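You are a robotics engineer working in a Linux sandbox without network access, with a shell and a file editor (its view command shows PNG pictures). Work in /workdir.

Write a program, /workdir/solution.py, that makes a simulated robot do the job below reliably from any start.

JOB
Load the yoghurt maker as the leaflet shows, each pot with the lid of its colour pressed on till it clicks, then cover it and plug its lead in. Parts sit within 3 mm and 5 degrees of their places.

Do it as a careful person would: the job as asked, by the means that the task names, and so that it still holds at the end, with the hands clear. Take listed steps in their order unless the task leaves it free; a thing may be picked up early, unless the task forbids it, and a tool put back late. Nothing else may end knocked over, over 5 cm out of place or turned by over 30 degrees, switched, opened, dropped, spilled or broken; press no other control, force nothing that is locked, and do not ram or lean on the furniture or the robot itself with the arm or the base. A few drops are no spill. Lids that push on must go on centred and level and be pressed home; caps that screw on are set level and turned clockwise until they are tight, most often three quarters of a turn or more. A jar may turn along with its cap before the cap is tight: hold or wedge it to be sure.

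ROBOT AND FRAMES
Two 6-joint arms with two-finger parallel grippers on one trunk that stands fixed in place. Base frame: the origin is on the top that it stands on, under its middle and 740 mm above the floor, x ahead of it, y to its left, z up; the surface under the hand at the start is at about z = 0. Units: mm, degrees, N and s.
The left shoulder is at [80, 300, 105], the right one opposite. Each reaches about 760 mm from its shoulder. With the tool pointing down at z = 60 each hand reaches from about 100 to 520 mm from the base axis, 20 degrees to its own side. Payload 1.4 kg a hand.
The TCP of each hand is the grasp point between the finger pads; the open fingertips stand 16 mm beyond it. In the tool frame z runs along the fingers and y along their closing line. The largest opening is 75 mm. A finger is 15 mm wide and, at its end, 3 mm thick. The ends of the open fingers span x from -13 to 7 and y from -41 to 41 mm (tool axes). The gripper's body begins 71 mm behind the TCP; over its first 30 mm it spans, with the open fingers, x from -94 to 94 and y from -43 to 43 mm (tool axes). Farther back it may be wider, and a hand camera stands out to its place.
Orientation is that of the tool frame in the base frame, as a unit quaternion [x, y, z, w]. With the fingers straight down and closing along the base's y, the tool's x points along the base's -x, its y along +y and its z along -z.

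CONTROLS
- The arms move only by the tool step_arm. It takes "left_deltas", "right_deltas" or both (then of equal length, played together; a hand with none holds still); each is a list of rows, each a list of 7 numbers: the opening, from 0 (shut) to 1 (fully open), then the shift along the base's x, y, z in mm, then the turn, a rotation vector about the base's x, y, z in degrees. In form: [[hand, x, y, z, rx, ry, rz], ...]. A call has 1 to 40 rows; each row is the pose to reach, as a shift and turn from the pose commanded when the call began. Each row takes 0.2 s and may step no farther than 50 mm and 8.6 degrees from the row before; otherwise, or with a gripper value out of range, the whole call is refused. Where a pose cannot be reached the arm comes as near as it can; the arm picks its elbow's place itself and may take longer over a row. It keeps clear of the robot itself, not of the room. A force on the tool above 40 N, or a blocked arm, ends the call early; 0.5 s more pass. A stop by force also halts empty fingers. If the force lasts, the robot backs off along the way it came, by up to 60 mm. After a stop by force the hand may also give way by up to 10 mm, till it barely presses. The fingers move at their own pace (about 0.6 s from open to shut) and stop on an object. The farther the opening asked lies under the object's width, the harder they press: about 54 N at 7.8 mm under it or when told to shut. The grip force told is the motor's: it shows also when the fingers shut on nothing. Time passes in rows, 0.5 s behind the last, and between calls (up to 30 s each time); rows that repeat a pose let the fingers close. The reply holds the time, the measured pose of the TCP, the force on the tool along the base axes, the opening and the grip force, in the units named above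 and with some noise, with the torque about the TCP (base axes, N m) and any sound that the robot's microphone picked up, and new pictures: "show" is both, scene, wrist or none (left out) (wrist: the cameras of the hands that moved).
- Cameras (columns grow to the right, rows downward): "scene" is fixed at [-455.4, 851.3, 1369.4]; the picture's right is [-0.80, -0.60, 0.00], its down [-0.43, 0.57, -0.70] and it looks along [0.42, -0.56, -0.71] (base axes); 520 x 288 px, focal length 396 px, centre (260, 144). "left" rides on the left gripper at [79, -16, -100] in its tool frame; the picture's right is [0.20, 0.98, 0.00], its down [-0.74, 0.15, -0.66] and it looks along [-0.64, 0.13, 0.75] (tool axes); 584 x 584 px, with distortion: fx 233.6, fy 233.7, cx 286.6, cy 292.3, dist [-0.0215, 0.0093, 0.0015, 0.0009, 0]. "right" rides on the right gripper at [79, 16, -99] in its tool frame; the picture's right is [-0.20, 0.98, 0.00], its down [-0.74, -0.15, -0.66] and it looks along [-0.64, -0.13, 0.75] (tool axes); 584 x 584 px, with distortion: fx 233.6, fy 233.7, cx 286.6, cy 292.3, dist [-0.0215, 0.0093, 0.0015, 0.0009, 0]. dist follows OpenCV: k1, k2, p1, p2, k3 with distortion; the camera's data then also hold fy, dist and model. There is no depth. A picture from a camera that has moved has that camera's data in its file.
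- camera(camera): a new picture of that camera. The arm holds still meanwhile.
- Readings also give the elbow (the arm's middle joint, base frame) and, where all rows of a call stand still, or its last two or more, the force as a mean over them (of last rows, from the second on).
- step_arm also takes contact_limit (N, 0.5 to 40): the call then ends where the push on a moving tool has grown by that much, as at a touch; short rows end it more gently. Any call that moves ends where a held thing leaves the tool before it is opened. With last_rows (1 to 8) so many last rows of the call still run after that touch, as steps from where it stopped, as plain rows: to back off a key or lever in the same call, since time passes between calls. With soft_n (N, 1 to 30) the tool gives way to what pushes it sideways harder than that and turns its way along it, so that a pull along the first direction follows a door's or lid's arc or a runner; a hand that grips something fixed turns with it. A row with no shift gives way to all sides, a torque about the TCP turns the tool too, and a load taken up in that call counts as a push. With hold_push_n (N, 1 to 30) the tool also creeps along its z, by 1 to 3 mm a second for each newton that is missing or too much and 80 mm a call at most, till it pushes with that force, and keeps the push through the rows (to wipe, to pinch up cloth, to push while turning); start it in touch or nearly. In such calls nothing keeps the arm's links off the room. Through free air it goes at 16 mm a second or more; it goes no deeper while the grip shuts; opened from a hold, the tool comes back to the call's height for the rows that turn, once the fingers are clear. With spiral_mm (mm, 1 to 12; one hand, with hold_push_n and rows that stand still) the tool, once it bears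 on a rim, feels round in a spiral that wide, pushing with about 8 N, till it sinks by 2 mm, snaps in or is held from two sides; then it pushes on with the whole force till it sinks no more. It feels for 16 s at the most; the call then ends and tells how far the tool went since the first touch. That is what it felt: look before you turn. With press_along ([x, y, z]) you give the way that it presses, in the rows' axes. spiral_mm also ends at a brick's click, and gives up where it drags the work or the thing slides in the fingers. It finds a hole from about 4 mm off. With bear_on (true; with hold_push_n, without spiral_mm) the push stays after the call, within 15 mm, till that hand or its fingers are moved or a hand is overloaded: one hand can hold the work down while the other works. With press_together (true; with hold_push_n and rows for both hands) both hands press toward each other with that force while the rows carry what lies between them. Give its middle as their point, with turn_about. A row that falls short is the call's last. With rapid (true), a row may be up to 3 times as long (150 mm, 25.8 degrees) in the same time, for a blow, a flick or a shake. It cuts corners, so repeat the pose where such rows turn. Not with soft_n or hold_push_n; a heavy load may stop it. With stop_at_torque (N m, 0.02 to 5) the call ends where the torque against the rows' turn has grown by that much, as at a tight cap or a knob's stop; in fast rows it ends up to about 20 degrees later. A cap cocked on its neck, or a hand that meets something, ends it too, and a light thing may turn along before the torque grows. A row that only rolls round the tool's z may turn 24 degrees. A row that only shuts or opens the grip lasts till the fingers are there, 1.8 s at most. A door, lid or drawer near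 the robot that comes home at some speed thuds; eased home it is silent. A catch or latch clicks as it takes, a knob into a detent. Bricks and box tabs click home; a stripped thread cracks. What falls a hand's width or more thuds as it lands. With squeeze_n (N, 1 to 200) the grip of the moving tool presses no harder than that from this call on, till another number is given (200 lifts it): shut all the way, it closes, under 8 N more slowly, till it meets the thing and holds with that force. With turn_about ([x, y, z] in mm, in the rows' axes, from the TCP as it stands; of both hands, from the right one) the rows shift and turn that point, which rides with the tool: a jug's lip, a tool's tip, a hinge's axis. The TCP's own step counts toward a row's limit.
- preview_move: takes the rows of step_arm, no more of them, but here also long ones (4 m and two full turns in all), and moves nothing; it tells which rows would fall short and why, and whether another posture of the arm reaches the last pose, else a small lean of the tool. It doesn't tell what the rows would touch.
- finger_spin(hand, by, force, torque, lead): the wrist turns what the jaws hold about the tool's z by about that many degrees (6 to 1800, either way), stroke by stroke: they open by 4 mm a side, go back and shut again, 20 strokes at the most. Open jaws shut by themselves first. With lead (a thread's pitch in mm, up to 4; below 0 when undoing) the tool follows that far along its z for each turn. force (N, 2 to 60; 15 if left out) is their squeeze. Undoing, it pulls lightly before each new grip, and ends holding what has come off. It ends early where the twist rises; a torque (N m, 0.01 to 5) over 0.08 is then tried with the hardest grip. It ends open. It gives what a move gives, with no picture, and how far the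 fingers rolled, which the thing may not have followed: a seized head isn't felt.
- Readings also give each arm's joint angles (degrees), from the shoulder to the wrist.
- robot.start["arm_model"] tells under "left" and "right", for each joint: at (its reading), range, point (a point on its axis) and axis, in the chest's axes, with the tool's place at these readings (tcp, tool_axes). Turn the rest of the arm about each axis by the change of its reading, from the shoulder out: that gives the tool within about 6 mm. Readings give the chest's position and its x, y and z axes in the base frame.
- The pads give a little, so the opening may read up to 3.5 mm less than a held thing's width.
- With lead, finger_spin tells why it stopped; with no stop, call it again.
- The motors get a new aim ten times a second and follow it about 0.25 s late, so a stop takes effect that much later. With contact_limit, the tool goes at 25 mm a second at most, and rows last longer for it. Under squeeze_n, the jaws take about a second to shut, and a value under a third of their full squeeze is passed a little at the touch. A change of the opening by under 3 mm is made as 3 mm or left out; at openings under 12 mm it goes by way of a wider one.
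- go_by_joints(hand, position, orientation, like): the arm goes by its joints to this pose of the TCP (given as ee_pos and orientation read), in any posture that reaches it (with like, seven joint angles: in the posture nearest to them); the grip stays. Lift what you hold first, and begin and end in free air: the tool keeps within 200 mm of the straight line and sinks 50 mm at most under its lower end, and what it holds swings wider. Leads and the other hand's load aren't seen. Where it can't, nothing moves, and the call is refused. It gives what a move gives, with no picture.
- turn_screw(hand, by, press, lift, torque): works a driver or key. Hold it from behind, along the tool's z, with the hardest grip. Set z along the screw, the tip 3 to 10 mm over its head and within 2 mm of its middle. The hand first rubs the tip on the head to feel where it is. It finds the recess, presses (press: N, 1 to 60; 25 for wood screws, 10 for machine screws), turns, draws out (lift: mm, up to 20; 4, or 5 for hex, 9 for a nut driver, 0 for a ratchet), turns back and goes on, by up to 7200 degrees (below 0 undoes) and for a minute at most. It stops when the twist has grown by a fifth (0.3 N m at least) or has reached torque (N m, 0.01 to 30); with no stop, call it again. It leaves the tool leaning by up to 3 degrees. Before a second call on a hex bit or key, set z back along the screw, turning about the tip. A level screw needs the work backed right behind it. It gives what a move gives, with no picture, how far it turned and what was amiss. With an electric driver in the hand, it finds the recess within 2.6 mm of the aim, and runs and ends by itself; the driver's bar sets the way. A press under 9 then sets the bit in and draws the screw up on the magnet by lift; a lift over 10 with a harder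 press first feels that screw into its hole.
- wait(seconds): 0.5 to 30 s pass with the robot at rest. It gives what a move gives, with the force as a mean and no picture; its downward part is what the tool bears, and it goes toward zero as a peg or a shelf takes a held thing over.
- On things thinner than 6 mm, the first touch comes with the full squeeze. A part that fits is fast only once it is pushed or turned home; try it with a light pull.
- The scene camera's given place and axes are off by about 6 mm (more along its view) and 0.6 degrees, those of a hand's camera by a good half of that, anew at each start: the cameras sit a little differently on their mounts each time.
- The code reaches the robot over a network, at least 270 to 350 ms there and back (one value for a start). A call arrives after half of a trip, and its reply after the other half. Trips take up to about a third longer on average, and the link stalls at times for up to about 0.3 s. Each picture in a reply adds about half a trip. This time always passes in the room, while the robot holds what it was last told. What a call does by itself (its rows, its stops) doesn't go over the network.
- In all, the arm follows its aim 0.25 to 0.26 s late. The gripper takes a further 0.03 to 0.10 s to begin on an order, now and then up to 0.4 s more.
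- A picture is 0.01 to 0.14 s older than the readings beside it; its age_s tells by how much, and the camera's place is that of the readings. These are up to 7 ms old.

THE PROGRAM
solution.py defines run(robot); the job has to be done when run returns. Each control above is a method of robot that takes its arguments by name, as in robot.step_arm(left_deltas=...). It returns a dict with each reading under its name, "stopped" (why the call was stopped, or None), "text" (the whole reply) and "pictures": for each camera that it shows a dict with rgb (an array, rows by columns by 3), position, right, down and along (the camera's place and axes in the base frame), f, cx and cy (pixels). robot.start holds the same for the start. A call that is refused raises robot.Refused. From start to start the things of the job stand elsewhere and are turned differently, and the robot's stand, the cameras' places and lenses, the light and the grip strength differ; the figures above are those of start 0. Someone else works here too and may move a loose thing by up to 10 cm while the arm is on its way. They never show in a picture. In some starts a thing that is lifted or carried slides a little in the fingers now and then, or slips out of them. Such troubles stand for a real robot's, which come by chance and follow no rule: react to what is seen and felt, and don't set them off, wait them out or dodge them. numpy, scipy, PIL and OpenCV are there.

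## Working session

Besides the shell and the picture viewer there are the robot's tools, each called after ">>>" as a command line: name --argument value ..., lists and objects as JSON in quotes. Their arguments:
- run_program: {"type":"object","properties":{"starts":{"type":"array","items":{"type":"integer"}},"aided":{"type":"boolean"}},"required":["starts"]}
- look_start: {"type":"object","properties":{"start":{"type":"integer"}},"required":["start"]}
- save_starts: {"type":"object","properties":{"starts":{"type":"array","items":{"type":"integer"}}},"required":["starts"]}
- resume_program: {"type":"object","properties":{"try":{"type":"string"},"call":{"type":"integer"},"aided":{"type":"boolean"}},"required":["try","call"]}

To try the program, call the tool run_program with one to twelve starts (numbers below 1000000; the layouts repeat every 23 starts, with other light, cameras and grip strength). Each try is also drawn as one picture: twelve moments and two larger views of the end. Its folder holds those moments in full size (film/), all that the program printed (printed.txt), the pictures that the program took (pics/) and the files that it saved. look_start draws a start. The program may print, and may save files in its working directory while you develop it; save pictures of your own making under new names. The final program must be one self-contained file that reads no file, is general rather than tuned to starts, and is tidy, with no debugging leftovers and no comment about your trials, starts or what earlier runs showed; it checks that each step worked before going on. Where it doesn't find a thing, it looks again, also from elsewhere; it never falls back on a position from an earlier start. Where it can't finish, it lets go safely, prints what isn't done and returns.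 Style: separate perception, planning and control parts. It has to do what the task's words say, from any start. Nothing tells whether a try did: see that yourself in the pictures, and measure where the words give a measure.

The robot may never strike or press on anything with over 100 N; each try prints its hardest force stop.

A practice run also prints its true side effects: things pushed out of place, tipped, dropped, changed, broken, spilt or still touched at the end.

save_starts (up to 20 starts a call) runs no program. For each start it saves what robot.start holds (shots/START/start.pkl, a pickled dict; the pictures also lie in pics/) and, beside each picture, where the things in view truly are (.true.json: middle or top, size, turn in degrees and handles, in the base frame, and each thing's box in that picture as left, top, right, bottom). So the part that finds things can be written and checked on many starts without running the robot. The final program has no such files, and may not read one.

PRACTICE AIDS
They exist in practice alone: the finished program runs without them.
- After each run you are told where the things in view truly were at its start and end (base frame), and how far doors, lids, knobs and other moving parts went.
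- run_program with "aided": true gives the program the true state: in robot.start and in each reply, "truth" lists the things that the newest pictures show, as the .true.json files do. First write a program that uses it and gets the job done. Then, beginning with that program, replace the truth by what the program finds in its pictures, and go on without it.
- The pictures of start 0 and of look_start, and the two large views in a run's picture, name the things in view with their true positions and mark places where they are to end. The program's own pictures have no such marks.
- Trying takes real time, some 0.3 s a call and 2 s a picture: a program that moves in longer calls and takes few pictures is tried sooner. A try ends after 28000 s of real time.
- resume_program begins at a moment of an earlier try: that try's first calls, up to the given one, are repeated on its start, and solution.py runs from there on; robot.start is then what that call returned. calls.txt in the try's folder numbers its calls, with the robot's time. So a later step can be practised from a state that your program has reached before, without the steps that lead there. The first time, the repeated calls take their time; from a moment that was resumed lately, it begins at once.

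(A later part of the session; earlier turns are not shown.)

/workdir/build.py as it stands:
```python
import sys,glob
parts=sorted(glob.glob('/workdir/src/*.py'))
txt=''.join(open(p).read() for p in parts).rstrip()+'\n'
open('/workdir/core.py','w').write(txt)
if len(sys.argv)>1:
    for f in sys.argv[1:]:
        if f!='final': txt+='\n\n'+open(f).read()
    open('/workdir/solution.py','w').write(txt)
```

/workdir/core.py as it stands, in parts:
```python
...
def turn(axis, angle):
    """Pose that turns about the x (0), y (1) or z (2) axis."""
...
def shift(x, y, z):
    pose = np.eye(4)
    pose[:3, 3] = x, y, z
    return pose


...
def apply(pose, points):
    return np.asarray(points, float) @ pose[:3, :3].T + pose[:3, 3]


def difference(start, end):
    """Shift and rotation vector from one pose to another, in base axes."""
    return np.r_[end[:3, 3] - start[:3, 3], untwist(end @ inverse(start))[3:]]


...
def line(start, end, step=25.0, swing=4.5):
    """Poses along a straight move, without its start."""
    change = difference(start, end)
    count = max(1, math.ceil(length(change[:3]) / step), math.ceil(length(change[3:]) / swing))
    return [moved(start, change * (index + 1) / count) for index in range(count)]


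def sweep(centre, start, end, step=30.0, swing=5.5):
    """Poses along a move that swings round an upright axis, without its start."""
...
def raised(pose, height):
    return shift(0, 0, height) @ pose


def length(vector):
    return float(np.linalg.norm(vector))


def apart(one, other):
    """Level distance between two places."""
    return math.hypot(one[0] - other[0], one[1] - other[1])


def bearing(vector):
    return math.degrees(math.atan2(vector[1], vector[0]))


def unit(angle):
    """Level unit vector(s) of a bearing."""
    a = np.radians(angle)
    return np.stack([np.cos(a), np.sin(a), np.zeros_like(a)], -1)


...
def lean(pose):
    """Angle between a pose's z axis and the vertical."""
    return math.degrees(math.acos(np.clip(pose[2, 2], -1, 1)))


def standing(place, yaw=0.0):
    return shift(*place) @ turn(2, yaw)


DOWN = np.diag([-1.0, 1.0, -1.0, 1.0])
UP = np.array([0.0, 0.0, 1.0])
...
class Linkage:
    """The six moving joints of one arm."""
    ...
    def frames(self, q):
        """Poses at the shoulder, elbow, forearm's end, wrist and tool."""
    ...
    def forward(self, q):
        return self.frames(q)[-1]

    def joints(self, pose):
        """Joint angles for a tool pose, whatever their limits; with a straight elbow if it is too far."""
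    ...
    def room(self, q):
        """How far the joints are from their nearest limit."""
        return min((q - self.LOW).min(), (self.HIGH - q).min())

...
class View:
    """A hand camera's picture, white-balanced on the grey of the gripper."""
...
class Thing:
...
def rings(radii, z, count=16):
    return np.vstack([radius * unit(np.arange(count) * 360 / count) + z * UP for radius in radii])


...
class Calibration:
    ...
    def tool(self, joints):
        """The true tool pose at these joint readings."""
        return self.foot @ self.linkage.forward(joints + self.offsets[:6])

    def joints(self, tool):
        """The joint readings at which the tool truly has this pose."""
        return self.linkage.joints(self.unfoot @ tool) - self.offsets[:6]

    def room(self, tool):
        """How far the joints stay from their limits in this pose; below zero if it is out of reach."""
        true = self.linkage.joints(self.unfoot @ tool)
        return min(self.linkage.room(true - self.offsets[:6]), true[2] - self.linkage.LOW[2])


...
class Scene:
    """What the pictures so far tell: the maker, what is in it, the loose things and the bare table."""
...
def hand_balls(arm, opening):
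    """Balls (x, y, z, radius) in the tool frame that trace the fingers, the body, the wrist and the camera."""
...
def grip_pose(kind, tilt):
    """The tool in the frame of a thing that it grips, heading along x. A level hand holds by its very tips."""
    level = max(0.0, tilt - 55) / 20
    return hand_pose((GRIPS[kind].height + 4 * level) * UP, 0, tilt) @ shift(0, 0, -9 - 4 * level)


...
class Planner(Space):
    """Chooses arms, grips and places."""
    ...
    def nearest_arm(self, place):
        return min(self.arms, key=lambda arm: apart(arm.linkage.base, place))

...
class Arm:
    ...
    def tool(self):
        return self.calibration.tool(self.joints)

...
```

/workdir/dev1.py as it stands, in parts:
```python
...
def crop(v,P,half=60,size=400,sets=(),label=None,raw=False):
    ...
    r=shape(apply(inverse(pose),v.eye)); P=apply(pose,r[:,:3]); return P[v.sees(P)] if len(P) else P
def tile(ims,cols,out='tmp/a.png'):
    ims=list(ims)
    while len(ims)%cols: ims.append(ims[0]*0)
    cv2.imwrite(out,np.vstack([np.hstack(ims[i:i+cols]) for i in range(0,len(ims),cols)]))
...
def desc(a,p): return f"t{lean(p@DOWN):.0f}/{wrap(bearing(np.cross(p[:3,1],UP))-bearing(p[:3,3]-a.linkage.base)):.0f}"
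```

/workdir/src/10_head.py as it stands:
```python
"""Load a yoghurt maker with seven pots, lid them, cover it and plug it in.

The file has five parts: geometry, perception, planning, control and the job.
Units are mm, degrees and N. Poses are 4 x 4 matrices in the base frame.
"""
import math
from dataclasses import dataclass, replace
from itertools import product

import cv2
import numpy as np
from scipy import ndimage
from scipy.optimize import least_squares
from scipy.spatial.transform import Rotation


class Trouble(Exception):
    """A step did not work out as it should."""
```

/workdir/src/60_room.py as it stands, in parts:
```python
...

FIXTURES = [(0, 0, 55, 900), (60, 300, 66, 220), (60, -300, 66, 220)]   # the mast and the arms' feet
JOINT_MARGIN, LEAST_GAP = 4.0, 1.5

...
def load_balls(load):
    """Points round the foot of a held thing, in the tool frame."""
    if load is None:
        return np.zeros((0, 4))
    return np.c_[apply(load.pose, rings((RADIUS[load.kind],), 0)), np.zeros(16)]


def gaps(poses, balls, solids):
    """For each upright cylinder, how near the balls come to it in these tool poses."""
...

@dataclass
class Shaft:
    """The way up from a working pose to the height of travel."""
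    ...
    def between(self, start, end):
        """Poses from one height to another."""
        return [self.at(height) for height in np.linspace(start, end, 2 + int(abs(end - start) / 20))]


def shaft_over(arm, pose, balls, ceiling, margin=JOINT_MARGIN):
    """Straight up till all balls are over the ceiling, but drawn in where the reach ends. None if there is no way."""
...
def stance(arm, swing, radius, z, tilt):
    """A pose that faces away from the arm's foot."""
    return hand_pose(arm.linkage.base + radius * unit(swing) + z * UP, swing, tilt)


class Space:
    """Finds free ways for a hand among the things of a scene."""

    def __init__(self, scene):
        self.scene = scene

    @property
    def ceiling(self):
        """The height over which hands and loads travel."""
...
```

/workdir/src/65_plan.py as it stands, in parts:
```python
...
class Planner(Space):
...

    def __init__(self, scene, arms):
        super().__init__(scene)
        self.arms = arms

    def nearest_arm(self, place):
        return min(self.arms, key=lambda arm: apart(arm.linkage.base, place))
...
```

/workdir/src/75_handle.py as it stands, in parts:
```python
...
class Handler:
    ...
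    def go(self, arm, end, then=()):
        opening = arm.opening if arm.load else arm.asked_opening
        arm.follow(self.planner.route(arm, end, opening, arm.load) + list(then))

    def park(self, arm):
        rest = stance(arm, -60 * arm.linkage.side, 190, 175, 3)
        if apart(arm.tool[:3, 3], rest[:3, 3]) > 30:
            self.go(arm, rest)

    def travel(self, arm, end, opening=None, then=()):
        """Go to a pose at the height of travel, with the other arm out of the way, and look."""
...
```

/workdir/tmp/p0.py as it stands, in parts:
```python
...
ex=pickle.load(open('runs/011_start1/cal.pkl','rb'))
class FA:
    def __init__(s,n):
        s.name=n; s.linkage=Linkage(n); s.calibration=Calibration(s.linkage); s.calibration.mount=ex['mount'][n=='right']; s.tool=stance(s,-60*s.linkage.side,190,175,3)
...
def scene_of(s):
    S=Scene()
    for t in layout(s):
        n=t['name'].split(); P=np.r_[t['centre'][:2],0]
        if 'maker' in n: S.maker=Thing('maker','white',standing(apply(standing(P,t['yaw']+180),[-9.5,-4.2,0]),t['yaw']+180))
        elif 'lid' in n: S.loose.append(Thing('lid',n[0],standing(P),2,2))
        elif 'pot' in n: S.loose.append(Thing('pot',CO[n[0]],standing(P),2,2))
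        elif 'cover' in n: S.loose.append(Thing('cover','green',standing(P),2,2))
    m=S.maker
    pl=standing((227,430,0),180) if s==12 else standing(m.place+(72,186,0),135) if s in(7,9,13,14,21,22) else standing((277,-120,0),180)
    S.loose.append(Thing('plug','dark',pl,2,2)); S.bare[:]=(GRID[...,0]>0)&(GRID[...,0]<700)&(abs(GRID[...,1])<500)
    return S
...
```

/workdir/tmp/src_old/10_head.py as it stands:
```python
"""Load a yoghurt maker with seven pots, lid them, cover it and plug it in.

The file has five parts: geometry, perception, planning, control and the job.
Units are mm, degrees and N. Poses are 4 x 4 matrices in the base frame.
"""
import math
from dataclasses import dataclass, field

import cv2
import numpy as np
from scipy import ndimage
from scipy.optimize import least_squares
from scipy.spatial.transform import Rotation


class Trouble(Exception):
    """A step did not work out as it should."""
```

```bash
cd /workdir && cat > tmp/y1.py <<'E'
from dev1 import *
import re,collections
out,vv=pickle.load(open('runs/025_start4/prev.pkl','rb'))
print(collections.Counter((x[0],re.sub(r'[-\d.]+','',x[-1])[:150]) for x in out if 'every' not in x[-1]).most_common(12))
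v=View(*vv); im=crop(v,np.array([0,0,60.]),150,600,[(rings((55,),0,40),(0,255,0)),(rings((55,),60,40),(0,0,255))],raw=True)
def seg(P,a,b):
    d=b-a; t=np.clip((P-a)@d/(d@d),0,1); return np.linalg.norm(P-a-t[:,None]*d,axis=1)
class A: pass
ims=[]
pl=np.full((600,1200,3),255,np.uint8)
for k,tags in enumerate((('ownR','ownL'),('mastR',),('otherR','otherL'))):
  for tag,name,pose,oj,mount,txt in out:
    if tag not in tags: continue
    a=A(); a.calibration=A(); a.calibration.mount=mount; b=hand_balls(a,75); P=apply(pose,b[:,:3])
    c={'own':Linkage(name).base,'mas':np.zeros(3),'oth':Linkage(name).base*[1,-1,1]}[tag[:3]]
    d=np.hypot(*(P-c)[:,:2].T)-b[:,3]; i=d.argmin(); ok='every' in txt
    col=(0,160,0) if ok else (0,0,255) if 'no clear' in txt else (255,0,0)
    xy=(int(k*400+(d[i]-15)*5),int(590-P[i,2]*2))
    if b[i,3]==21: cv2.circle(pl,xy,4,col,1)
    else: cv2.circle(pl,xy,2,col,-1)
  for x in range(20,95,10): cv2.putText(pl,str(x),(k*400+(x-15)*5-8,595),0,.4,(0,0,0))
for z in range(0,300,50): cv2.putText(pl,str(z),(0,590-z*2),0,.4,(0,0,0))
cv2.imwrite('tmp/a.png',np.hstack([pl,im]))
E
./py tmp/y1.py
```

```text
[(('ownR', "right hand would fall short: row  (row : the arm would meet the robot's body; short by  mm and  degrees; no clear posture reaches the last pose from h"), 118), (('otherR', "right hand would fall short: row  (row : the arm would meet the robot's body; short by  mm and  degrees; no clear posture reaches the last pose from h"), 71), (('otherL', "left hand would fall short: row  (row : the arm would meet the robot's body; short by  mm and  degrees; no clear posture reaches the last pose from he"), 70), (('ownL', "left hand would fall short: row  (row : the arm would meet the robot's body; short by  mm and  degrees; no clear posture reaches the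 last pose from he"), 52), (('otherR', 'right hand would fall short: row  (row : the arm would meet the other arm; short by  mm and  degrees; no clear posture reaches the last pose from here'), 41), (('mastR', "right hand would fall short: row  (row : the arm would meet the robot's body; short by  mm and  degrees; no clear posture reaches the last pose from h"), 39), (('otherL', 'left hand would fall short: row  (row : the arm would meet the other arm; short by  mm and  degrees; no clear posture reaches the last pose from here;'), 24), (('mastR', "right hand would fall short: row  (row : the arm would meet the robot's body; short by  mm and  degrees; another posture of the arm reaches the last p"), 13), (('otherL', 'left hand would fall short: row  (row : the arm would meet the other arm; short by  mm and  degrees; no clear posture reaches the last pose from here)'), 11), (('ownR', "right hand would fall short: row  (row : the arm would meet the robot's body; short by  mm and  degrees; another posture of the arm reaches the last p"), 3), (('otherR', 'right hand would fall short: row  (row : the arm would meet the other arm; short by  mm and  degrees; another posture of the arm reaches the last pose'), 1)]
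```

View /workdir/tmp/a.png

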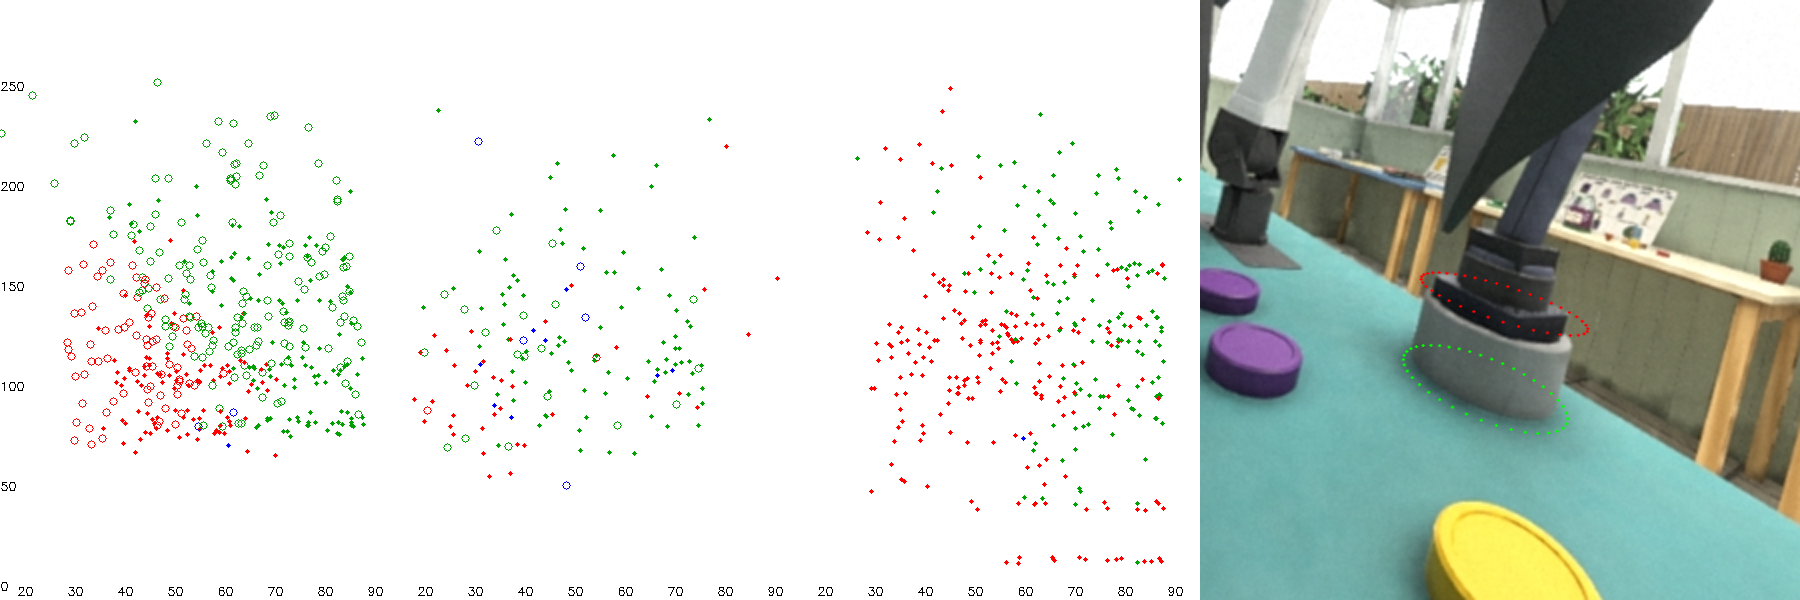

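```bash
cd /workdir && cat > tmp/y2.py <<'E'
from dev1 import *
from scipy.optimize import minimize
out,vv=pickle.load(open('runs/025_start4/prev.pkl','rb'))
class A: pass
D=[]
for tag,name,pose,oj,mount,txt in out:
    if 'another posture' in txt: continue
    a=A(); a.calibration=A(); a.calibration.mount=mount; b=hand_balls(a,75); P=apply(pose,b[:,:3]); L=Linkage(name); O=Linkage('left' if name=='right' else 'right')
    lk,q=(O,oj) if tag.startswith('other') else (L,L.joints(pose)); F=lk.frames(q)
    D.append((tag,'every' in txt,P,b[:,3],lk.base,F[0],txt,pose))
def arrs(t):
    d=[x for x in D if x[0].startswith(t)]
    return np.array([x[1] for x in d]),np.array([x[2] for x in d]),d[0][3],np.array([x[4] for x in d]),np.array([x[5] for x in d]),d
def seg(P,a,b):
    d=(b-a)[:,None]; r=P-a[:,None]; t=np.clip((r*d).sum(2)/np.maximum((d*d).sum(2),1e-9),0,1); return np.linalg.norm(r-t[...,None]*d,axis=2)
def gap(p,X,parts=False):
    ok,P,R,B,S,_=X; R=R.copy(); R[-1]=p[7]; Y=np.array([0,1,0.]); sh=S[:,:3,3]
    g=np.array([(seg(P,B-p[0]*Y-p[8]*UP,B+p[0]*Y-p[8]*UP)-R).min(1)-p[1],(seg(P,B,B+p[2]*UP)-R).min(1)-p[3],(seg(P,sh-p[4]*S[:,:3,1],sh+p[4]*S[:,:3,1])-R).min(1)-p[5],(seg(P,sh,sh+264*S[:,:3,2])-R).min(1)-p[6]])
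    return g if parts else g.min(0)
for t in (('own',),('other',),('own','other')):
    X=[arrs(k) for k in t]
    p0=np.array([80,45,60,50,15,48,40,12,0.])
    def loss(p): return sum(np.logaddexp(0,-np.where(x[0],1,-1)*gap(p,x)/2).sum() for x in X)+(((p-p0)/15)**2).sum()
    r=minimize(loss,p0,method='Powell',options=dict(maxfev=1200)); p=r.x; print(t,p.round(1),r.fun)
    for x in X:
        g=gap(p,x); print('  false free',np.sort(g[~x[0]])[::-1][:14].round(),' false blocked',np.sort(g[x[0]])[:14].round(), np.bincount(gap(p,x,1).argmin(0)[~x[0]]))
X=arrs('mast'); ok,P,R=X[:3]
for i in np.argsort([(np.hypot(*p[:,:2].T)-R).min() for p in P])[::-1]:
    if not ok[i]:
        d=np.hypot(*P[i][:,:2].T)-R; j=d.argmin(); low=P[i][:,2]-R<70
        print(d[j].round(),P[i][j].round(),'low',d[low].min().round() if low.any() else None,X[5][i][7][:3,3].round(),desc(type('a',(),dict(linkage=Linkage('right'))),X[5][i][7]),X[5][i][6][75:110])
E
./py tmp/y2.py 2>&1 | head -36
```

```text
('own',) [80.  45.  60.  50.   2.3 47.  45.1 15.  -0. ] 76.1047375072333
  false free [8. 5. 5. 4. 3. 3. 3. 2. 2. 1. 1. 1. 1. 0.]  false blocked [-7. -6. -5. -4. -4. -3. -2. -2. -2. -2. -1. -1. -1. -1.] [  0   0 149  21]
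('other',) [ 74.   54.   60.   50.   16.4  48.3  49.6  -6.5 -12.2] 99.07301586365611
  false free [15. 13. 12.  7.  5.  5.  4.  4.  3.  3.  3.  3.  3.  3.]  false blocked [-14.  -8.  -6.  -5.  -4.  -4.  -3.  -3.  -2.  -2.  -2.  -1.  -1.  -1.] [137   0  63  17]
('own', 'other') [ 74.1  50.6  60.   50.   33.5  31.2  48.6  10.3 -18.7] 185.00409937034357
  false free [7. 5. 3. 2. 2. 2. 2. 2. 1. 1. 1. 1. 1. 0.]  false blocked [-8. -7. -6. -4. -4. -4. -3. -3. -3. -2. -2. -2. -1. -1.] [  0   0  27 143]
  false free [16. 14.  9.  8.  8.  6.  5.  4.  4.  4.  4.  3.  3.  3.]  false blocked [-13. -10.  -7.  -6.  -5.  -4.  -4.  -4.  -3.  -2.  -2.  -1.  -1.  -1.] [142   3  49  23]
90.0 [ 13. -90. 156.] low 110.0 [  17. -150.   46.] t32/-58 ody; short by 6.0 mm and 1.0 degree
85.0 [ 21. -82. 128.] low 99.0 [  22. -145.   20.] t30/-55 ody; short by 23.0 mm and 3.0 degre
80.0 [ 33. -73. 222.] low None [  76. -104.  108.] t38/4 ody; short by 8.0 mm and 3.0 degree
76.0 [ 15. -74. 150.] low 112.0 [  49. -135.   46.] t25/-12 ody; short by 34.0 mm and 5.0 degre
74.0 [ 23. -71.  91.] low 85.0 [  22. -148.   20.] t8/-65 ody; short by 19.0 mm and 2.0 degre
71.0 [ 47. -53.  98.] low 117.0 [  50. -151.   20.] t5/24 ody; short by 39.0 mm and 11.0 degr
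65.0 [ 35. -54.  97.] low 72.0 [ 87. -86.  20.] t33/-8 ody; short by 9.0 mm and 1.0 degree
58.0 [  1. -58. 121.] low 122.0 [  23. -146.   46.] t3/0 ody; short by 10.0 mm and 2.0 degre
54.0 [ -4.  75. 116.] low 136.0 [ 67. 139.  20.] t6/-36 ody; short by 20.0 mm and 1.0 degre
49.0 [  1. -49. 152.] low 83.0 [  43. -100.   46.] t28/-5 ody; short by 14.0 mm and 3.0 degre
45.0 [42. 18. 88.] low 51.0 [98. 36. 20.] t23/22 ody; short by 4.0 mm and 1.0 degree
44.0 [ 44.  -2. 134.] low 49.0 [ 94. -11.  20.] t40/28 ody; short by 9.0 mm and 3.0 degree
40.0 [ 30. -26.  72.] low 41.0 [100. -36.  20.] t26/-32 ody; short by 6.0 mm and 1.0 degree
38.0 [ 19. -34.  73.] low 39.0 [ 74. -76.  20.] t25/-66 ody; short by 6.0 mm and 2.0 degree
38.0 [ 13. -35. 102.] low 78.0 [  35. -127.   20.] t7/-22 ody; short by 18.0 mm and 1.0 degre
37.0 [ 31. -20.  58.] low 37.0 [102.  -8.  20.] t36/-18 ody; short by 13.0 mm and 2.0 degre
37.0 [ 20.  31. 125.] low 46.0 [86. 44. 20.] t27/66 ody; short by 19.0 mm and 9.0 degre
35.0 [ 28. -21. 105.] low 44.0 [ 79. -55.  20.] t32/-14 ody; short by 10.0 mm and 1.0 degre
35.0 [34. -7. 91.] low 48.0 [112.  -8.  20.] t8/49 ody; short by 20.0 mm and 8.0 degre
34.0 [26. 21. 88.] low 41.0 [76. 54. 20.] t21/36 ody; short by 35.0 mm and 9.0 degre
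34.0 [ 27. -21. 106.] low 47.0 [ 83. -36.  46.] t20/-9 ody; short by 11.0 mm and 1.0 degre
33.0 [ 15. -29.  57.] low 33.0 [ 85. -50.  20.] t38/-47 ody; short by 16.0 mm and 4.0 degre
32.0 [32.  0. 68.] low 32.0 [71. 52. 20.] t20/28 ody; short by 47.0 mm and 11.0 degr
32.0 [ 29.  13. 114.] low 43.0 [87. 24. 46.] t23/13 ody; short by 16.0 mm and 3.0 degre
32.0 [31. -2. 81.] low 37.0 [81. 53. 46.] t41/14 ody; short by 16.0 mm and 4.0 degre
30.0 [ 30.   3. 109.] low 42.0 [89. -8. 46.] t3/-18 ody; short by 11.0 mm and 1.0 degre
29.0 [  5. -29. 129.] low 53.0 [ 34. -83.  20.] t31/-23 ody; short by 24.0 mm and 3.0 degre
29.0 [ 28.  -6. 102.] low 46.0 [ 95. -10.  46.] t21/-26 ody; short by 5.0 mm and 0.0 degree
26.0 [ 18.  19. 112.] low 36.0 [48. 72. 46.] t35/43 ody; short by 40.0 mm and 13.0 degr
```

```bash
cd /workdir && cat > tmp/y3.py <<'E'
exec(open('tmp/y2.py').read().split("def gap(")[0])
def gap(p,X,parts=False):
    ok,P,R,B,S,_=X; R=R.copy(); R[-1]=p[7]; R[-3:-1]=p[9]; sh=S[:,:3,3]
    box=np.linalg.norm(np.maximum(np.abs(P-B[:,None])-p[[0,1,2]],0),axis=2)
    g=np.array([(box-R).min(1)-p[3],(seg(P,sh-p[4]*S[:,:3,1],sh+p[4]*S[:,:3,1])-R).min(1)-p[5],(seg(P,sh,sh+264*S[:,:3,2])-R).min(1)-p[6]])
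    return g if parts else g.min(0)
for t in (('own','other'),):
    X=[arrs(k) for k in t]
    p0=np.array([36,100,20,15,12,46,44,14,0.,35])
    def loss(p): return sum(np.logaddexp(0,-np.where(x[0],1,-1)*gap(p,x)/2).sum() for x in X)+(((p-p0)/15)**2).sum()
    r=minimize(loss,p0,method='Powell',options=dict(maxfev=1500)); p=r.x; print(t,p.round(1),r.fun)
    for x in X:
        g=gap(p,x); print('  false free',np.sort(g[~x[0]])[::-1][:14].round(),' false blocked',np.sort(g[x[0]])[:14].round(), np.bincount(gap(p,x,1).argmin(0)[~x[0]]))
        for i in np.argsort(np.where(x[0],-99,g))[::-1][:6]:
            d=x[5][i]; print('     ',d[0],gap(p,x,1)[:,i].round(),(d[7][:3,3]-d[4]).round(),round(lean(d[7]@DOWN)),round(bearing(np.cross(d[7][:3,1],UP))),d[6][55:120])
E
./py tmp/y3.py
```

```text
('own', 'other') [28.9 98.8 44.9 15.1 30.8 32.7 48.9 10.   0.  35. ] 179.52036764109008
  false free [7. 5. 3. 2. 2. 2. 2. 2. 1. 1. 1. 0. 0. 0.]  false blocked [-8. -7. -6. -4. -4. -4. -3. -3. -3. -2. -2. -2. -2. -1.] [  0  26 144]
      ownR [31. 18.  7.] [125. -40.  22.] 25 -96 d meet the robot's body; short by 7.0 mm and 4.0 degrees; no clea
      ownR [72. 15.  5.] [133. -53.  53.] 4 12 d meet the robot's body; short by 9.0 mm and 1.0 degrees; no clea
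      ownL [37. 16.  3.] [121. -46.  48.] 2 -59  meet the robot's body; short by 4.0 mm and 1.0 degrees; no clear
      ownL [55. 16.  2.] [182.  -7.  22.] 11 -3  meet the robot's body; short by 11.0 mm and 1.0 degrees; no clea
      ownR [38. 10.  2.] [124.  28.  48.] 6 -72 d meet the robot's body; short by 4.0 mm and 2.0 degrees; no clea
      ownR [85. 14.  2.] [151.  36.  92.] 23 40 d meet the robot's body; short by 5.0 mm and 2.0 degrees; no clea
  false free [15. 15.  9.  8.  8.  7.  5.  5.  4.  4.  4.  4.  3.  2.]  false blocked [-11.  -9.  -7.  -7.  -5.  -4.  -3.  -3.  -2.  -2.  -1.  -0.  -0.   0.] [142  50  25]
      otherL [36. 22. 15.] [90. 80. 96.] 32 -41  meet the other arm; short by 4.0 mm and 1.0 degrees; no clear po
      otherL [39. 15. 22.] [131.  23.  20.] 34 -110  meet the other arm; short by 10.0 mm and 2.0 degrees; no clear p
      otherL [15. 10.  9.] [101.  44.  46.] 39 -94  meet the other arm; short by 5.0 mm and 1.0 degrees; no clear po
      otherR [ 8.  9. 22.] [  99. -106.   20.] 15 84 d meet the other arm; short by 7.0 mm and 1.0 degrees; no clear p
      otherL [35. 13.  8.] [ 41.  82. 109.] 57 -45  meet the other arm; short by 4.0 mm and 1.0 degrees; no clear po
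      otherR [10.  7. 20.] [105. -91.  20.] 18 85 d meet the other arm; short by 12.0 mm and 1.0 degrees; no clear 
```

```bash
cd /workdir && python3 - <<'E'
p='src/60_room.py'; s=open(p).read()
s=s.replace('''FIXTURES = [(0, 0, 55, 900), (60, 300, 66, 220), (60, -300, 66, 220)]   # the mast and the arms' feet
''','''MAST = [(0, 0, 56, 62), (0, 0, 42, 900)]    # upright cylinders: x, y, radius, top
''')
s=s.replace('''@dataclass
class Shaft:''','''def arm_rods(linkage, joints):
    """Rods (end, end, radius) round an arm's base plate, shoulder and upper arm, which the robot keeps hands out of."""
    shoulder = linkage.frames(joints)[0]
    return [(linkage.base + (0, -72, 15), linkage.base + (0, 72, 15), 47),
            (*apply(shoulder, [(0, -25, 0), (0, 25, 0)]), 35), (*apply(shoulder, [(0, 0, 0), (0, 0, linkage.UPPER)]), 45)]


def rod_gap(pose, balls, rods):
    points = apply(pose, balls[:, :3])

    def gap(start, end, radius):
        along = np.clip((points - start) @ (end - start) / length(end - start) ** 2, 0, 1)
        return (np.linalg.norm(points - start - np.outer(along, end - start), axis=1) - 0.6 * balls[:, 3]).min() - radius

    return min(gap(*rod) for rod in rods)


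@dataclass
class Shaft:''')
a=s.index("class Space:")
s=s[:a]+'''def rest_pose(arm):
    return stance(arm, -60 * arm.linkage.side, 190, 175, 3)


class Space:
    """Finds free ways for one hand among the things of a scene, while the other arm rests."""

    def __init__(self, scene, arms):
        self.scene, self.arms = scene, arms
        self.shunned = []       # (arm, pose) pairs that have turned out not to work

    @property
    def ceiling(self):
        """The height over which hands and loads travel."""
        return max([118.0] + [solid[3] + 22 for solid in self.scene.solids()])

    def body_gap(self, arm, poses, balls):
        """How near the hand comes to either arm's foot, with the joints as the robot reads them."""
        rods = [rod for other in self.arms if other is not arm
                for rod in arm_rods(other.linkage, other.linkage.joints(rest_pose(other)))]
        near = [pose for pose in poses if min(apart(pose[:3, 3], one.linkage.base) for one in self.arms) < 250]
        return min((rod_gap(arm.linkage.forward(joints), balls, rods + arm_rods(arm.linkage, joints))
                    for joints in map(arm.calibration.joints, near)), default=99.0)

    def shuns(self, arm, pose):
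        changes = (difference(pose, other) for one, other in self.shunned if one is arm)
        return any(length(change[:3]) < 15 and length(change[3:]) < 7 for change in changes)

    def best_shaft(self, arm, choices, opening, without=(), load=None, floor=0.0):
        """Of (cost, pose) choices, the shaft that costs least once tight spots count too; None if all are blocked."""
        hand, carried, ceiling = hand_balls(arm, opening), load_balls(load), self.ceiling
        solids = self.scene.solids(without) + MAST + [(0, 0, 9999, floor)]
        best = None
        for cost, pose in sorted(choices, key=lambda choice: choice[0]):
            if best and cost >= best.cost:
                break
            shaft = None if self.shuns(arm, pose) else shaft_over(arm, pose, np.vstack([hand, carried]), ceiling)
            if shaft is None:
                continue
            poses = [shift(*offset) @ pose for offset in shaft.offsets]
            drawn_in = [pose for pose, offset in zip(poses, shaft.offsets) if offset[:2].any()]
            free = np.minimum(gaps(poses, hand, solids), gaps(drawn_in, carried, solids) - 4)
            free = np.r_[free, self.body_gap(arm, poses, hand) if free.min() >= LEAST_GAP else 0]
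            if free.min() >= LEAST_GAP:
                shaft.cost = (cost + 3 * (np.maximum(1 - free / 12, 0) ** 2).sum() + length(shaft.offsets[-1, :2]) / 40
                              + max(0.0, 1 - arm.calibration.room(pose) / 20) * 2)
                best = min(best or shaft, shaft, key=lambda shaft: shaft.cost)
        return best

    def way_up(self, arm, balls):
        """From where the tool is to the height of travel."""
        shaft = shaft_over(arm, arm.tool, balls, self.ceiling, min(1.0, arm.calibration.room(arm.tool)))
        return shaft.between(0, shaft.height) if shaft else line(arm.tool, raised(arm.tool, 80))

    def route(self, arm, end, opening, load=None):
        """Up, round the arm's foot where nothing is in the way, and on to a pose at the height of travel."""
        balls = np.vstack([hand_balls(arm, opening), load_balls(load)])
        base, up = arm.linkage.base, self.way_up(arm, balls)
        start, solids = up[-1], self.scene.solids() + MAST
        least_room = min(0.0, arm.calibration.room(start), arm.calibration.room(end)) - 2

        def free(poses):
            return np.r_[gaps(poses, balls, solids), self.body_gap(arm, poses, balls)]

        @cache
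        def is_open(one, other, wanted):
            path = sweep(base, stops[one], stops[other])
            return (min(map(arm.calibration.room, path)) > least_room
                    and (free(path) > np.minimum(at_ends - 3, wanted)).all())

        at_ends, (stops, detours) = free([start, end]), self.detours(arm, start, end)
        for wanted, detour in product((10.0, 1.0), detours):
            legs = list(zip([0, *detour], [*detour, 1]))
            if all(is_open(*leg, wanted) for leg in legs):
                return up + [pose for one, other in legs for pose in sweep(base, stops[one], stops[other])]
        raise Trouble(f"the {arm.name} hand finds no free way")

    @staticmethod
    def detours(arm, start, end):
        """Poses to pass through, beginning with start and end, and lists of their numbers to try in turn."""
        base, stops = arm.linkage.base, [start, end]
        swings, radii = zip(*((bearing(pose[:3, 3] - base), apart(pose[:3, 3], base)) for pose in stops))

        def numbered(poses):
            stops.extend(poses)
            return list(range(len(stops) - len(poses), len(stops)))

        def beside(pose, swing, radius):
            steps = [(other - radius) * unit(swing) for other in (min(*radii, 450), 300, 210)]
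            return [shift(*step) @ pose for step in steps + [90 * unit(angle) for angle in (0, 50, -50)]]

        leaving, arriving = (numbered(beside(*one)) for one in zip((start, end), swings, radii))
        height, tilt = max(start[2, 3], end[2, 3]), (lean(start @ DOWN) + lean(end @ DOWN)) / 2
        middles = numbered([stance(arm, np.mean(swings), radius, height, tilt) for radius in (np.mean(radii), 300, 210)])
        direct = [[]] if apart(start[:3, 3], end[:3, 3]) < 80 else []
        pairs = sorted(product(leaving, arriving), key=sum)
        return stops, (direct + [list(pair) for pair in zip(leaving[:3], arriving)] + [[middle] for middle in middles]
                       + [[one, *middle, other] for middle in [[]] + [[one] for one in middles] for one, other in pairs])

'''
open(p,'w').write(s)
p='src/10_head.py'; s=open(p).read()
s=s.replace("from itertools","from functools import cache\nfrom itertools"); open(p,'w').write(s)
p='src/65_plan.py'; s=open(p).read()
s=s.replace('''    def __init__(self, scene, arms):
        super().__init__(scene)
        self.arms = arms

''',''); open(p,'w').write(s)
p='src/75_handle.py'; s=open(p).read()
s=s.replace('''        rest = stance(arm, -60 * arm.linkage.side, 190, 175, 3)
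        if apart(arm.tool[:3, 3], rest[:3, 3]) > 30:
            self.go(arm, rest)''','''        if apart(arm.tool[:3, 3], rest_pose(arm)[:3, 3]) > 30:
            self.go(arm, rest_pose(arm))'''); open(p,'w').write(s)
p='tmp/p0.py'; s=open(p).read()
s=s.replace("P=np.r_[t['centre'][:2],0]","P=np.r_[t['centre'][:2],0]+OFF").replace("class FA:","OFF=np.array(eval(os.environ.get('OFF','0,0,0')),float)\nclass FA:")
s=s.replace("standing((277,-120,0),180)\n","standing((277,-71 if s in (18,20) else -120,0),180)\n    pl=shift(*OFF)@pl if s not in(7,9,13,14,21,22) else pl\n")
open(p,'w').write(s)
E
python3 --version; (OFF=-8,0,0 ./py tmp/p0.py 0 1 2 3 4 5 6 7 8 9 10 11 > tmp/o1.txt 2>&1 &) ; sleep 1; OFF=-8,0,0 ./py tmp/p0.py 12 13 14 15 16 17 18 19 20 21 22; cat tmp/o1.txt
```

```text
Python 3.13.15
12 turn-150 s0.0 s0.0 s0.0 s0.0 20 15 5 35 15 10 20 | 15 15 15 20 15 15 30 | 20 | plug l t3/-39 c4.3 9s
13 turn0 10 15 15 20 15 15 20 | 30 15 15 45(10) 15 20 D35 | l64>15 | plug l t5/-53 c7.5 7s
14 turn0 15 15 10 20 15 15 15 | 30 15 40 D30 15 15 15 | l60>15 | plug l t5/-53 c7.5 6s
15 turn0 15 15 20 25 15 15 20 | 10 15 15 15 15 15 l40>15 | 35 | plug r t3/-41 c3.6 9s
16 turn0 15 15 15 25 15 15 15 | 15 15 15 15 15 20 25 | 35 | plug r t3/-41 c3.6 9s
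17 turn0 5 15 10 15 15 15 15 | 15 15 15 15 15 30 35 | 35 | plug r t3/-41 c3.6 8s
18 turn0 10 15 10 25 15 15 15 | 15 15 15 15 15 15 25 | 35 | plug r t5/-48 c3.9 8s
19 turn0 15 15 15 20 15 15 25 | 15 15 20 5 15 20 35 | 30 | plug r t3/-41 c3.6 6s
20 turn0 15 15 15 25 15 15 10 | 15 15 20 30 15 15 l15>15 | 30 | plug r t5/-48 c3.9 11s
21 turn20 s0.0 30 15 15 25 15 15 20 | 25 15 15 40(7) 15 15 D35 | l72>20 | plug l t5/-52 c11.7 7s
22 turn0 10 15 15 15 25 30 | D40(11) 10 20 35 15 15 20 | l60>15 | plug l t5/-43 c7.0 6s
0 turn-100 s0.0 s0.0 s0.0 15 15 15 20 15 20 20 | 15 15 10 30(7) 15 15 35 | 30 | plug r t3/-41 c3.1 9s
1 turn0 15 15 15 20 15 15 20 | 15 15 15 15 15 25 5 | 35 | plug r t3/-41 c3.6 9s
2 turn0 15 15 10 10 15 15 15 | 15 15 15 15 25 30 35(7) | 35 | plug r t3/-41 c3.6 9s
3 turn0 15 15 20 20 15 15 10 | 15 15 15 30 15 40 45(9) | 35 | plug r t3/-41 c3.6 9s
4 turn0 5 15 25 25 15 15 15 | 15 15 10 35 15 15 15 | 40 | plug r t3/-41 c3.6 8s
5 turn0 15 15 15 15 15 15 10 | 15 15 15 30 15 15 20 | 40 | plug r t3/-41 c3.6 8s
6 turn-110 s0.0 s0.0 s0.0 15 15 15 25 15 20 15 | 30 15 10 15 20 15 20 | 35 | plug r t3/-41 c3.3 11s
7 turn0 25 15 10 15 15 15 25 | 35 25 25 40 15 15 20 | l60>15 | plug l t5/-53 c7.5 7s
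8 turn100 s0.0 s0.0 s0.0 35 15 15 20 15 15 15 | 45(9) 15 15 l30>15 30 NONE:lidyellow[array([ 123., -399.])] NONE:lidyellow[array([ 123., -399.])] | 30 | plug r t3/-41 c4.1 9s
9 turn0 15 15 15 25 15 15 NOROUTE 15 | 15 20 20 40 15 25 D35 | l60>15 | plug l t5/-43 c7.0 5s
```

```bash
cd /workdir && cat tmp/o1.txt | tail -2; cat > tmp/y4.py <<'E'
from p0 import *
S=Scene(); S.maker=Thing('maker','white',standing((2000,0,0))); A=[FA('left'),FA('right')]; P=Planner(S,A)
for kind,xy in (('lid',(131,-399)),('lid',(136,213)),('lid',(143,-206)),('lid',(162,-271)),('lid',(152,-221)),('lid',(126,-206)),('pot',(170,-315)),('pot',(175,-343)),('pot',(174,257)),('pot',(168,-254)),('pot',(136,-214)),('pot',(129,-422))):
  print(kind,xy,end=': ')
  for dx in (0,-14):
    p=np.r_[xy[0]+dx,xy[1],0]; own=P.nearest_arm(p)
    for a,op in ((own,75),(own,66),([x for x in A if x is not own][0],75)):
        b=hand_balls(a,op); best=(-99,)
        for tilt in ((0,5,10,15,20) if a is own else (30,35,40,45,50,55,60,64)):
            for aside in range(-110,111,5):
                pose=standing(p,bearing(p-a.linkage.base)+aside)@grip_pose(kind,tilt)
                if a.calibration.room(pose)<4 or gaps([pose],b,[(0,0,9999,0)])[0]<1.5: continue
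                g=P.body_gap(a,[pose],b)
                if g>best[0]:
                    sh=shaft_over(a,pose,b,118)
                    if sh:
                        g=P.body_gap(a,sh.between(0,sh.height),b)
                        if g>best[0]: best=(round(g),tilt,aside)
        print(('own%d'%op if a is own else 'oth'),best,end=' ')
    print(end=' || ')
  print()
E
cd tmp && cd .. && PYTHONPATH=/workdir/tmp:$PYTHONPATH ./py tmp/y4.py
```

```text
10 turn0 15 25 5 25 15 15 15 | 45 15 15 15 15 15 15 | 30 | plug r t3/-41 c3.6 9s
11 turn0 15 15 20 r40>15 15 15 10 | 15 15 25 40(7) 15 15 5 | 35 | plug r t3/-41 c3.6 11s
lid (131, -399): own75 (7, 0, 55) own66 (8, 0, 55) oth (-99,)  || own75 (-3, 5, 50) own66 (-3, 5, 55) oth (-99,)  || 
lid (136, 213): own75 (12, 0, 40) own66 (12, 0, 40) oth (26, 40, 80)  || own75 (3, 5, 40) own66 (3, 5, 40) oth (17, 40, 80)  || 
lid (143, -206): own75 (23, 0, -40) own66 (23, 0, -40) oth (35, 45, -80)  || own75 (16, 0, -40) own66 (17, 0, -40) oth (25, 40, -80)  || 
lid (162, -271): own75 (4, 5, -35) own66 (4, 5, -35) oth (22, 45, -60)  || own75 (-7, 10, -25) own66 (-7, 10, -25) oth (9, 45, -60)  || 
lid (152, -221): own75 (20, 0, -40) own66 (20, 0, -40) oth (30, 40, -75)  || own75 (6, 5, -40) own66 (6, 5, -40) oth (19, 45, -75)  || 
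lid (126, -206): own75 (15, 0, -40) own66 (15, 0, -40) oth (22, 35, -75)  || own75 (4, 5, -35) own66 (4, 5, -35) oth (12, 35, -70)  || 
pot (170, -315): own75 (16, 0, -30) own66 (16, 0, -30) oth (15, 60, -55)  || own75 (1, 10, -25) own66 (1, 10, -25) oth (5, 60, -55)  || 
pot (175, -343): own75 (27, 0, -35) own66 (27, 0, -35) oth (14, 60, -40)  || own75 (11, 5, -35) own66 (10, 5, -30) oth (1, 60, -40)  || 
pot (174, 257): own75 (22, 0, 35) own66 (22, 0, 35) oth (39, 55, 65)  || own75 (10, 5, 35) own66 (10, 5, 35) oth (27, 55, 65)  || 
pot (168, -254): own75 (22, 0, -35) own66 (22, 0, -35) oth (35, 60, -65)  || own75 (9, 5, -30) own66 (9, 5, -30) oth (26, 60, -70)  || 
pot (136, -214): own75 (20, 0, -35) own66 (20, 0, -35) oth (26, 55, -75)  || own75 (10, 5, -30) own66 (10, 5, -30) oth (18, 55, -75)  || 
pot (129, -422): own75 (25, 0, 50) own66 (25, 0, 50) oth (-99,)  || own75 (16, 0, 45) own66 (16, 0, 45) oth (-99,)  || 
```

```bash
cd /workdir && grep -h " ! " runs/02[23]*/trace.txt | cut -d' ' -f4- | sed 's/[-0-9.]\+/N/g' | sort | uniq -c | sort -rn | head; grep -rhi "out of reach" runs/0*/printed.txt | head -5 | cut -c1-400; ./py - <<'E'
import pickle,glob
seen=set()
for f in glob.glob('runs/0*/log.pkl'):
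    try: L=pickle.load(open(f,'rb'))[0]
    except Exception: continue
    for o in L:
        if not isinstance(o,dict): continue
        for l in o.get('text','').split('\n'):
            if ('reach' in l or 'meet' in l) and l[:40] not in seen: seen.add(l[:40]); print(f,o.get('stopped'),'|',l[:330])
E
```

```text
      8 heard: snap
right hand out of reach, approached as far as the arm can: row 2 (row 2: joint 4 at its end (1 is at the shoulder); short by 11.0 mm and 0.0 degrees)
{'left': (-55, 170, 250, 22), 'right': (-55, 170, 250, 22)} None ['left hand out of reach, approached as far as the arm can: row 8 (row 8: joint 4 at its end (1 is at the shoulder); short by 14.0 mm and 4.0 degrees)', 'right hand out of reach, approached as far as the arm can: row 8 (row 8: joint 4 at its end (1 is at the shoulder); short by 8.0 mm and 2.0 degrees)']
{'left': (-55, 170, 250, 22), 'right': (-55, 170, 250, 22)} None ['right hand out of reach, approached as far as the arm can: row 8 (row 8: joint 4 at its end (1 is at the shoulder); short by 14.0 mm and 5.0 degrees)']
{'left': (-55, 170, 250, 22), 'right': (-55, 170, 250, 22)} None ['left hand out of reach, approached as far as the arm can: row 8 (row 8: joint 4 at its end (1 is at the shoulder); short by 14.0 mm and 4.0 degrees)', 'right hand out of reach, approached as far as the arm can: row 8 (row 8: joint 4 at its end (1 is at the shoulder); short by 14.0 mm and 4.0 degrees)']
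{'left': (-55, 170, 250, 22), 'right': (-55, 170, 250, 22)} None ['left hand out of reach, approached as far as the arm can: row 7 (row 7: joint 4 at its end (1 is at the shoulder); short by 7.0 mm and 2.0 degrees)', 'right hand out of reach, approached as far as the arm can: row 7 (row 7: joint 4 at its end (1 is at the shoulder); short by 14.0 mm and 4.0 degrees)']
runs/011_start1/log.pkl None | right hand out of reach, approached as far as the arm can: row 2 (row 2: the arm would meet the robot's body; short by 11.0 mm and 0.0 degrees)
runs/013_start1/log.pkl None | left hand out of reach, approached as far as the arm can: row 1 (row 1: joint 3 at its end (1 is at the shoulder); short by 5.0 mm and 0.0 degrees)
```

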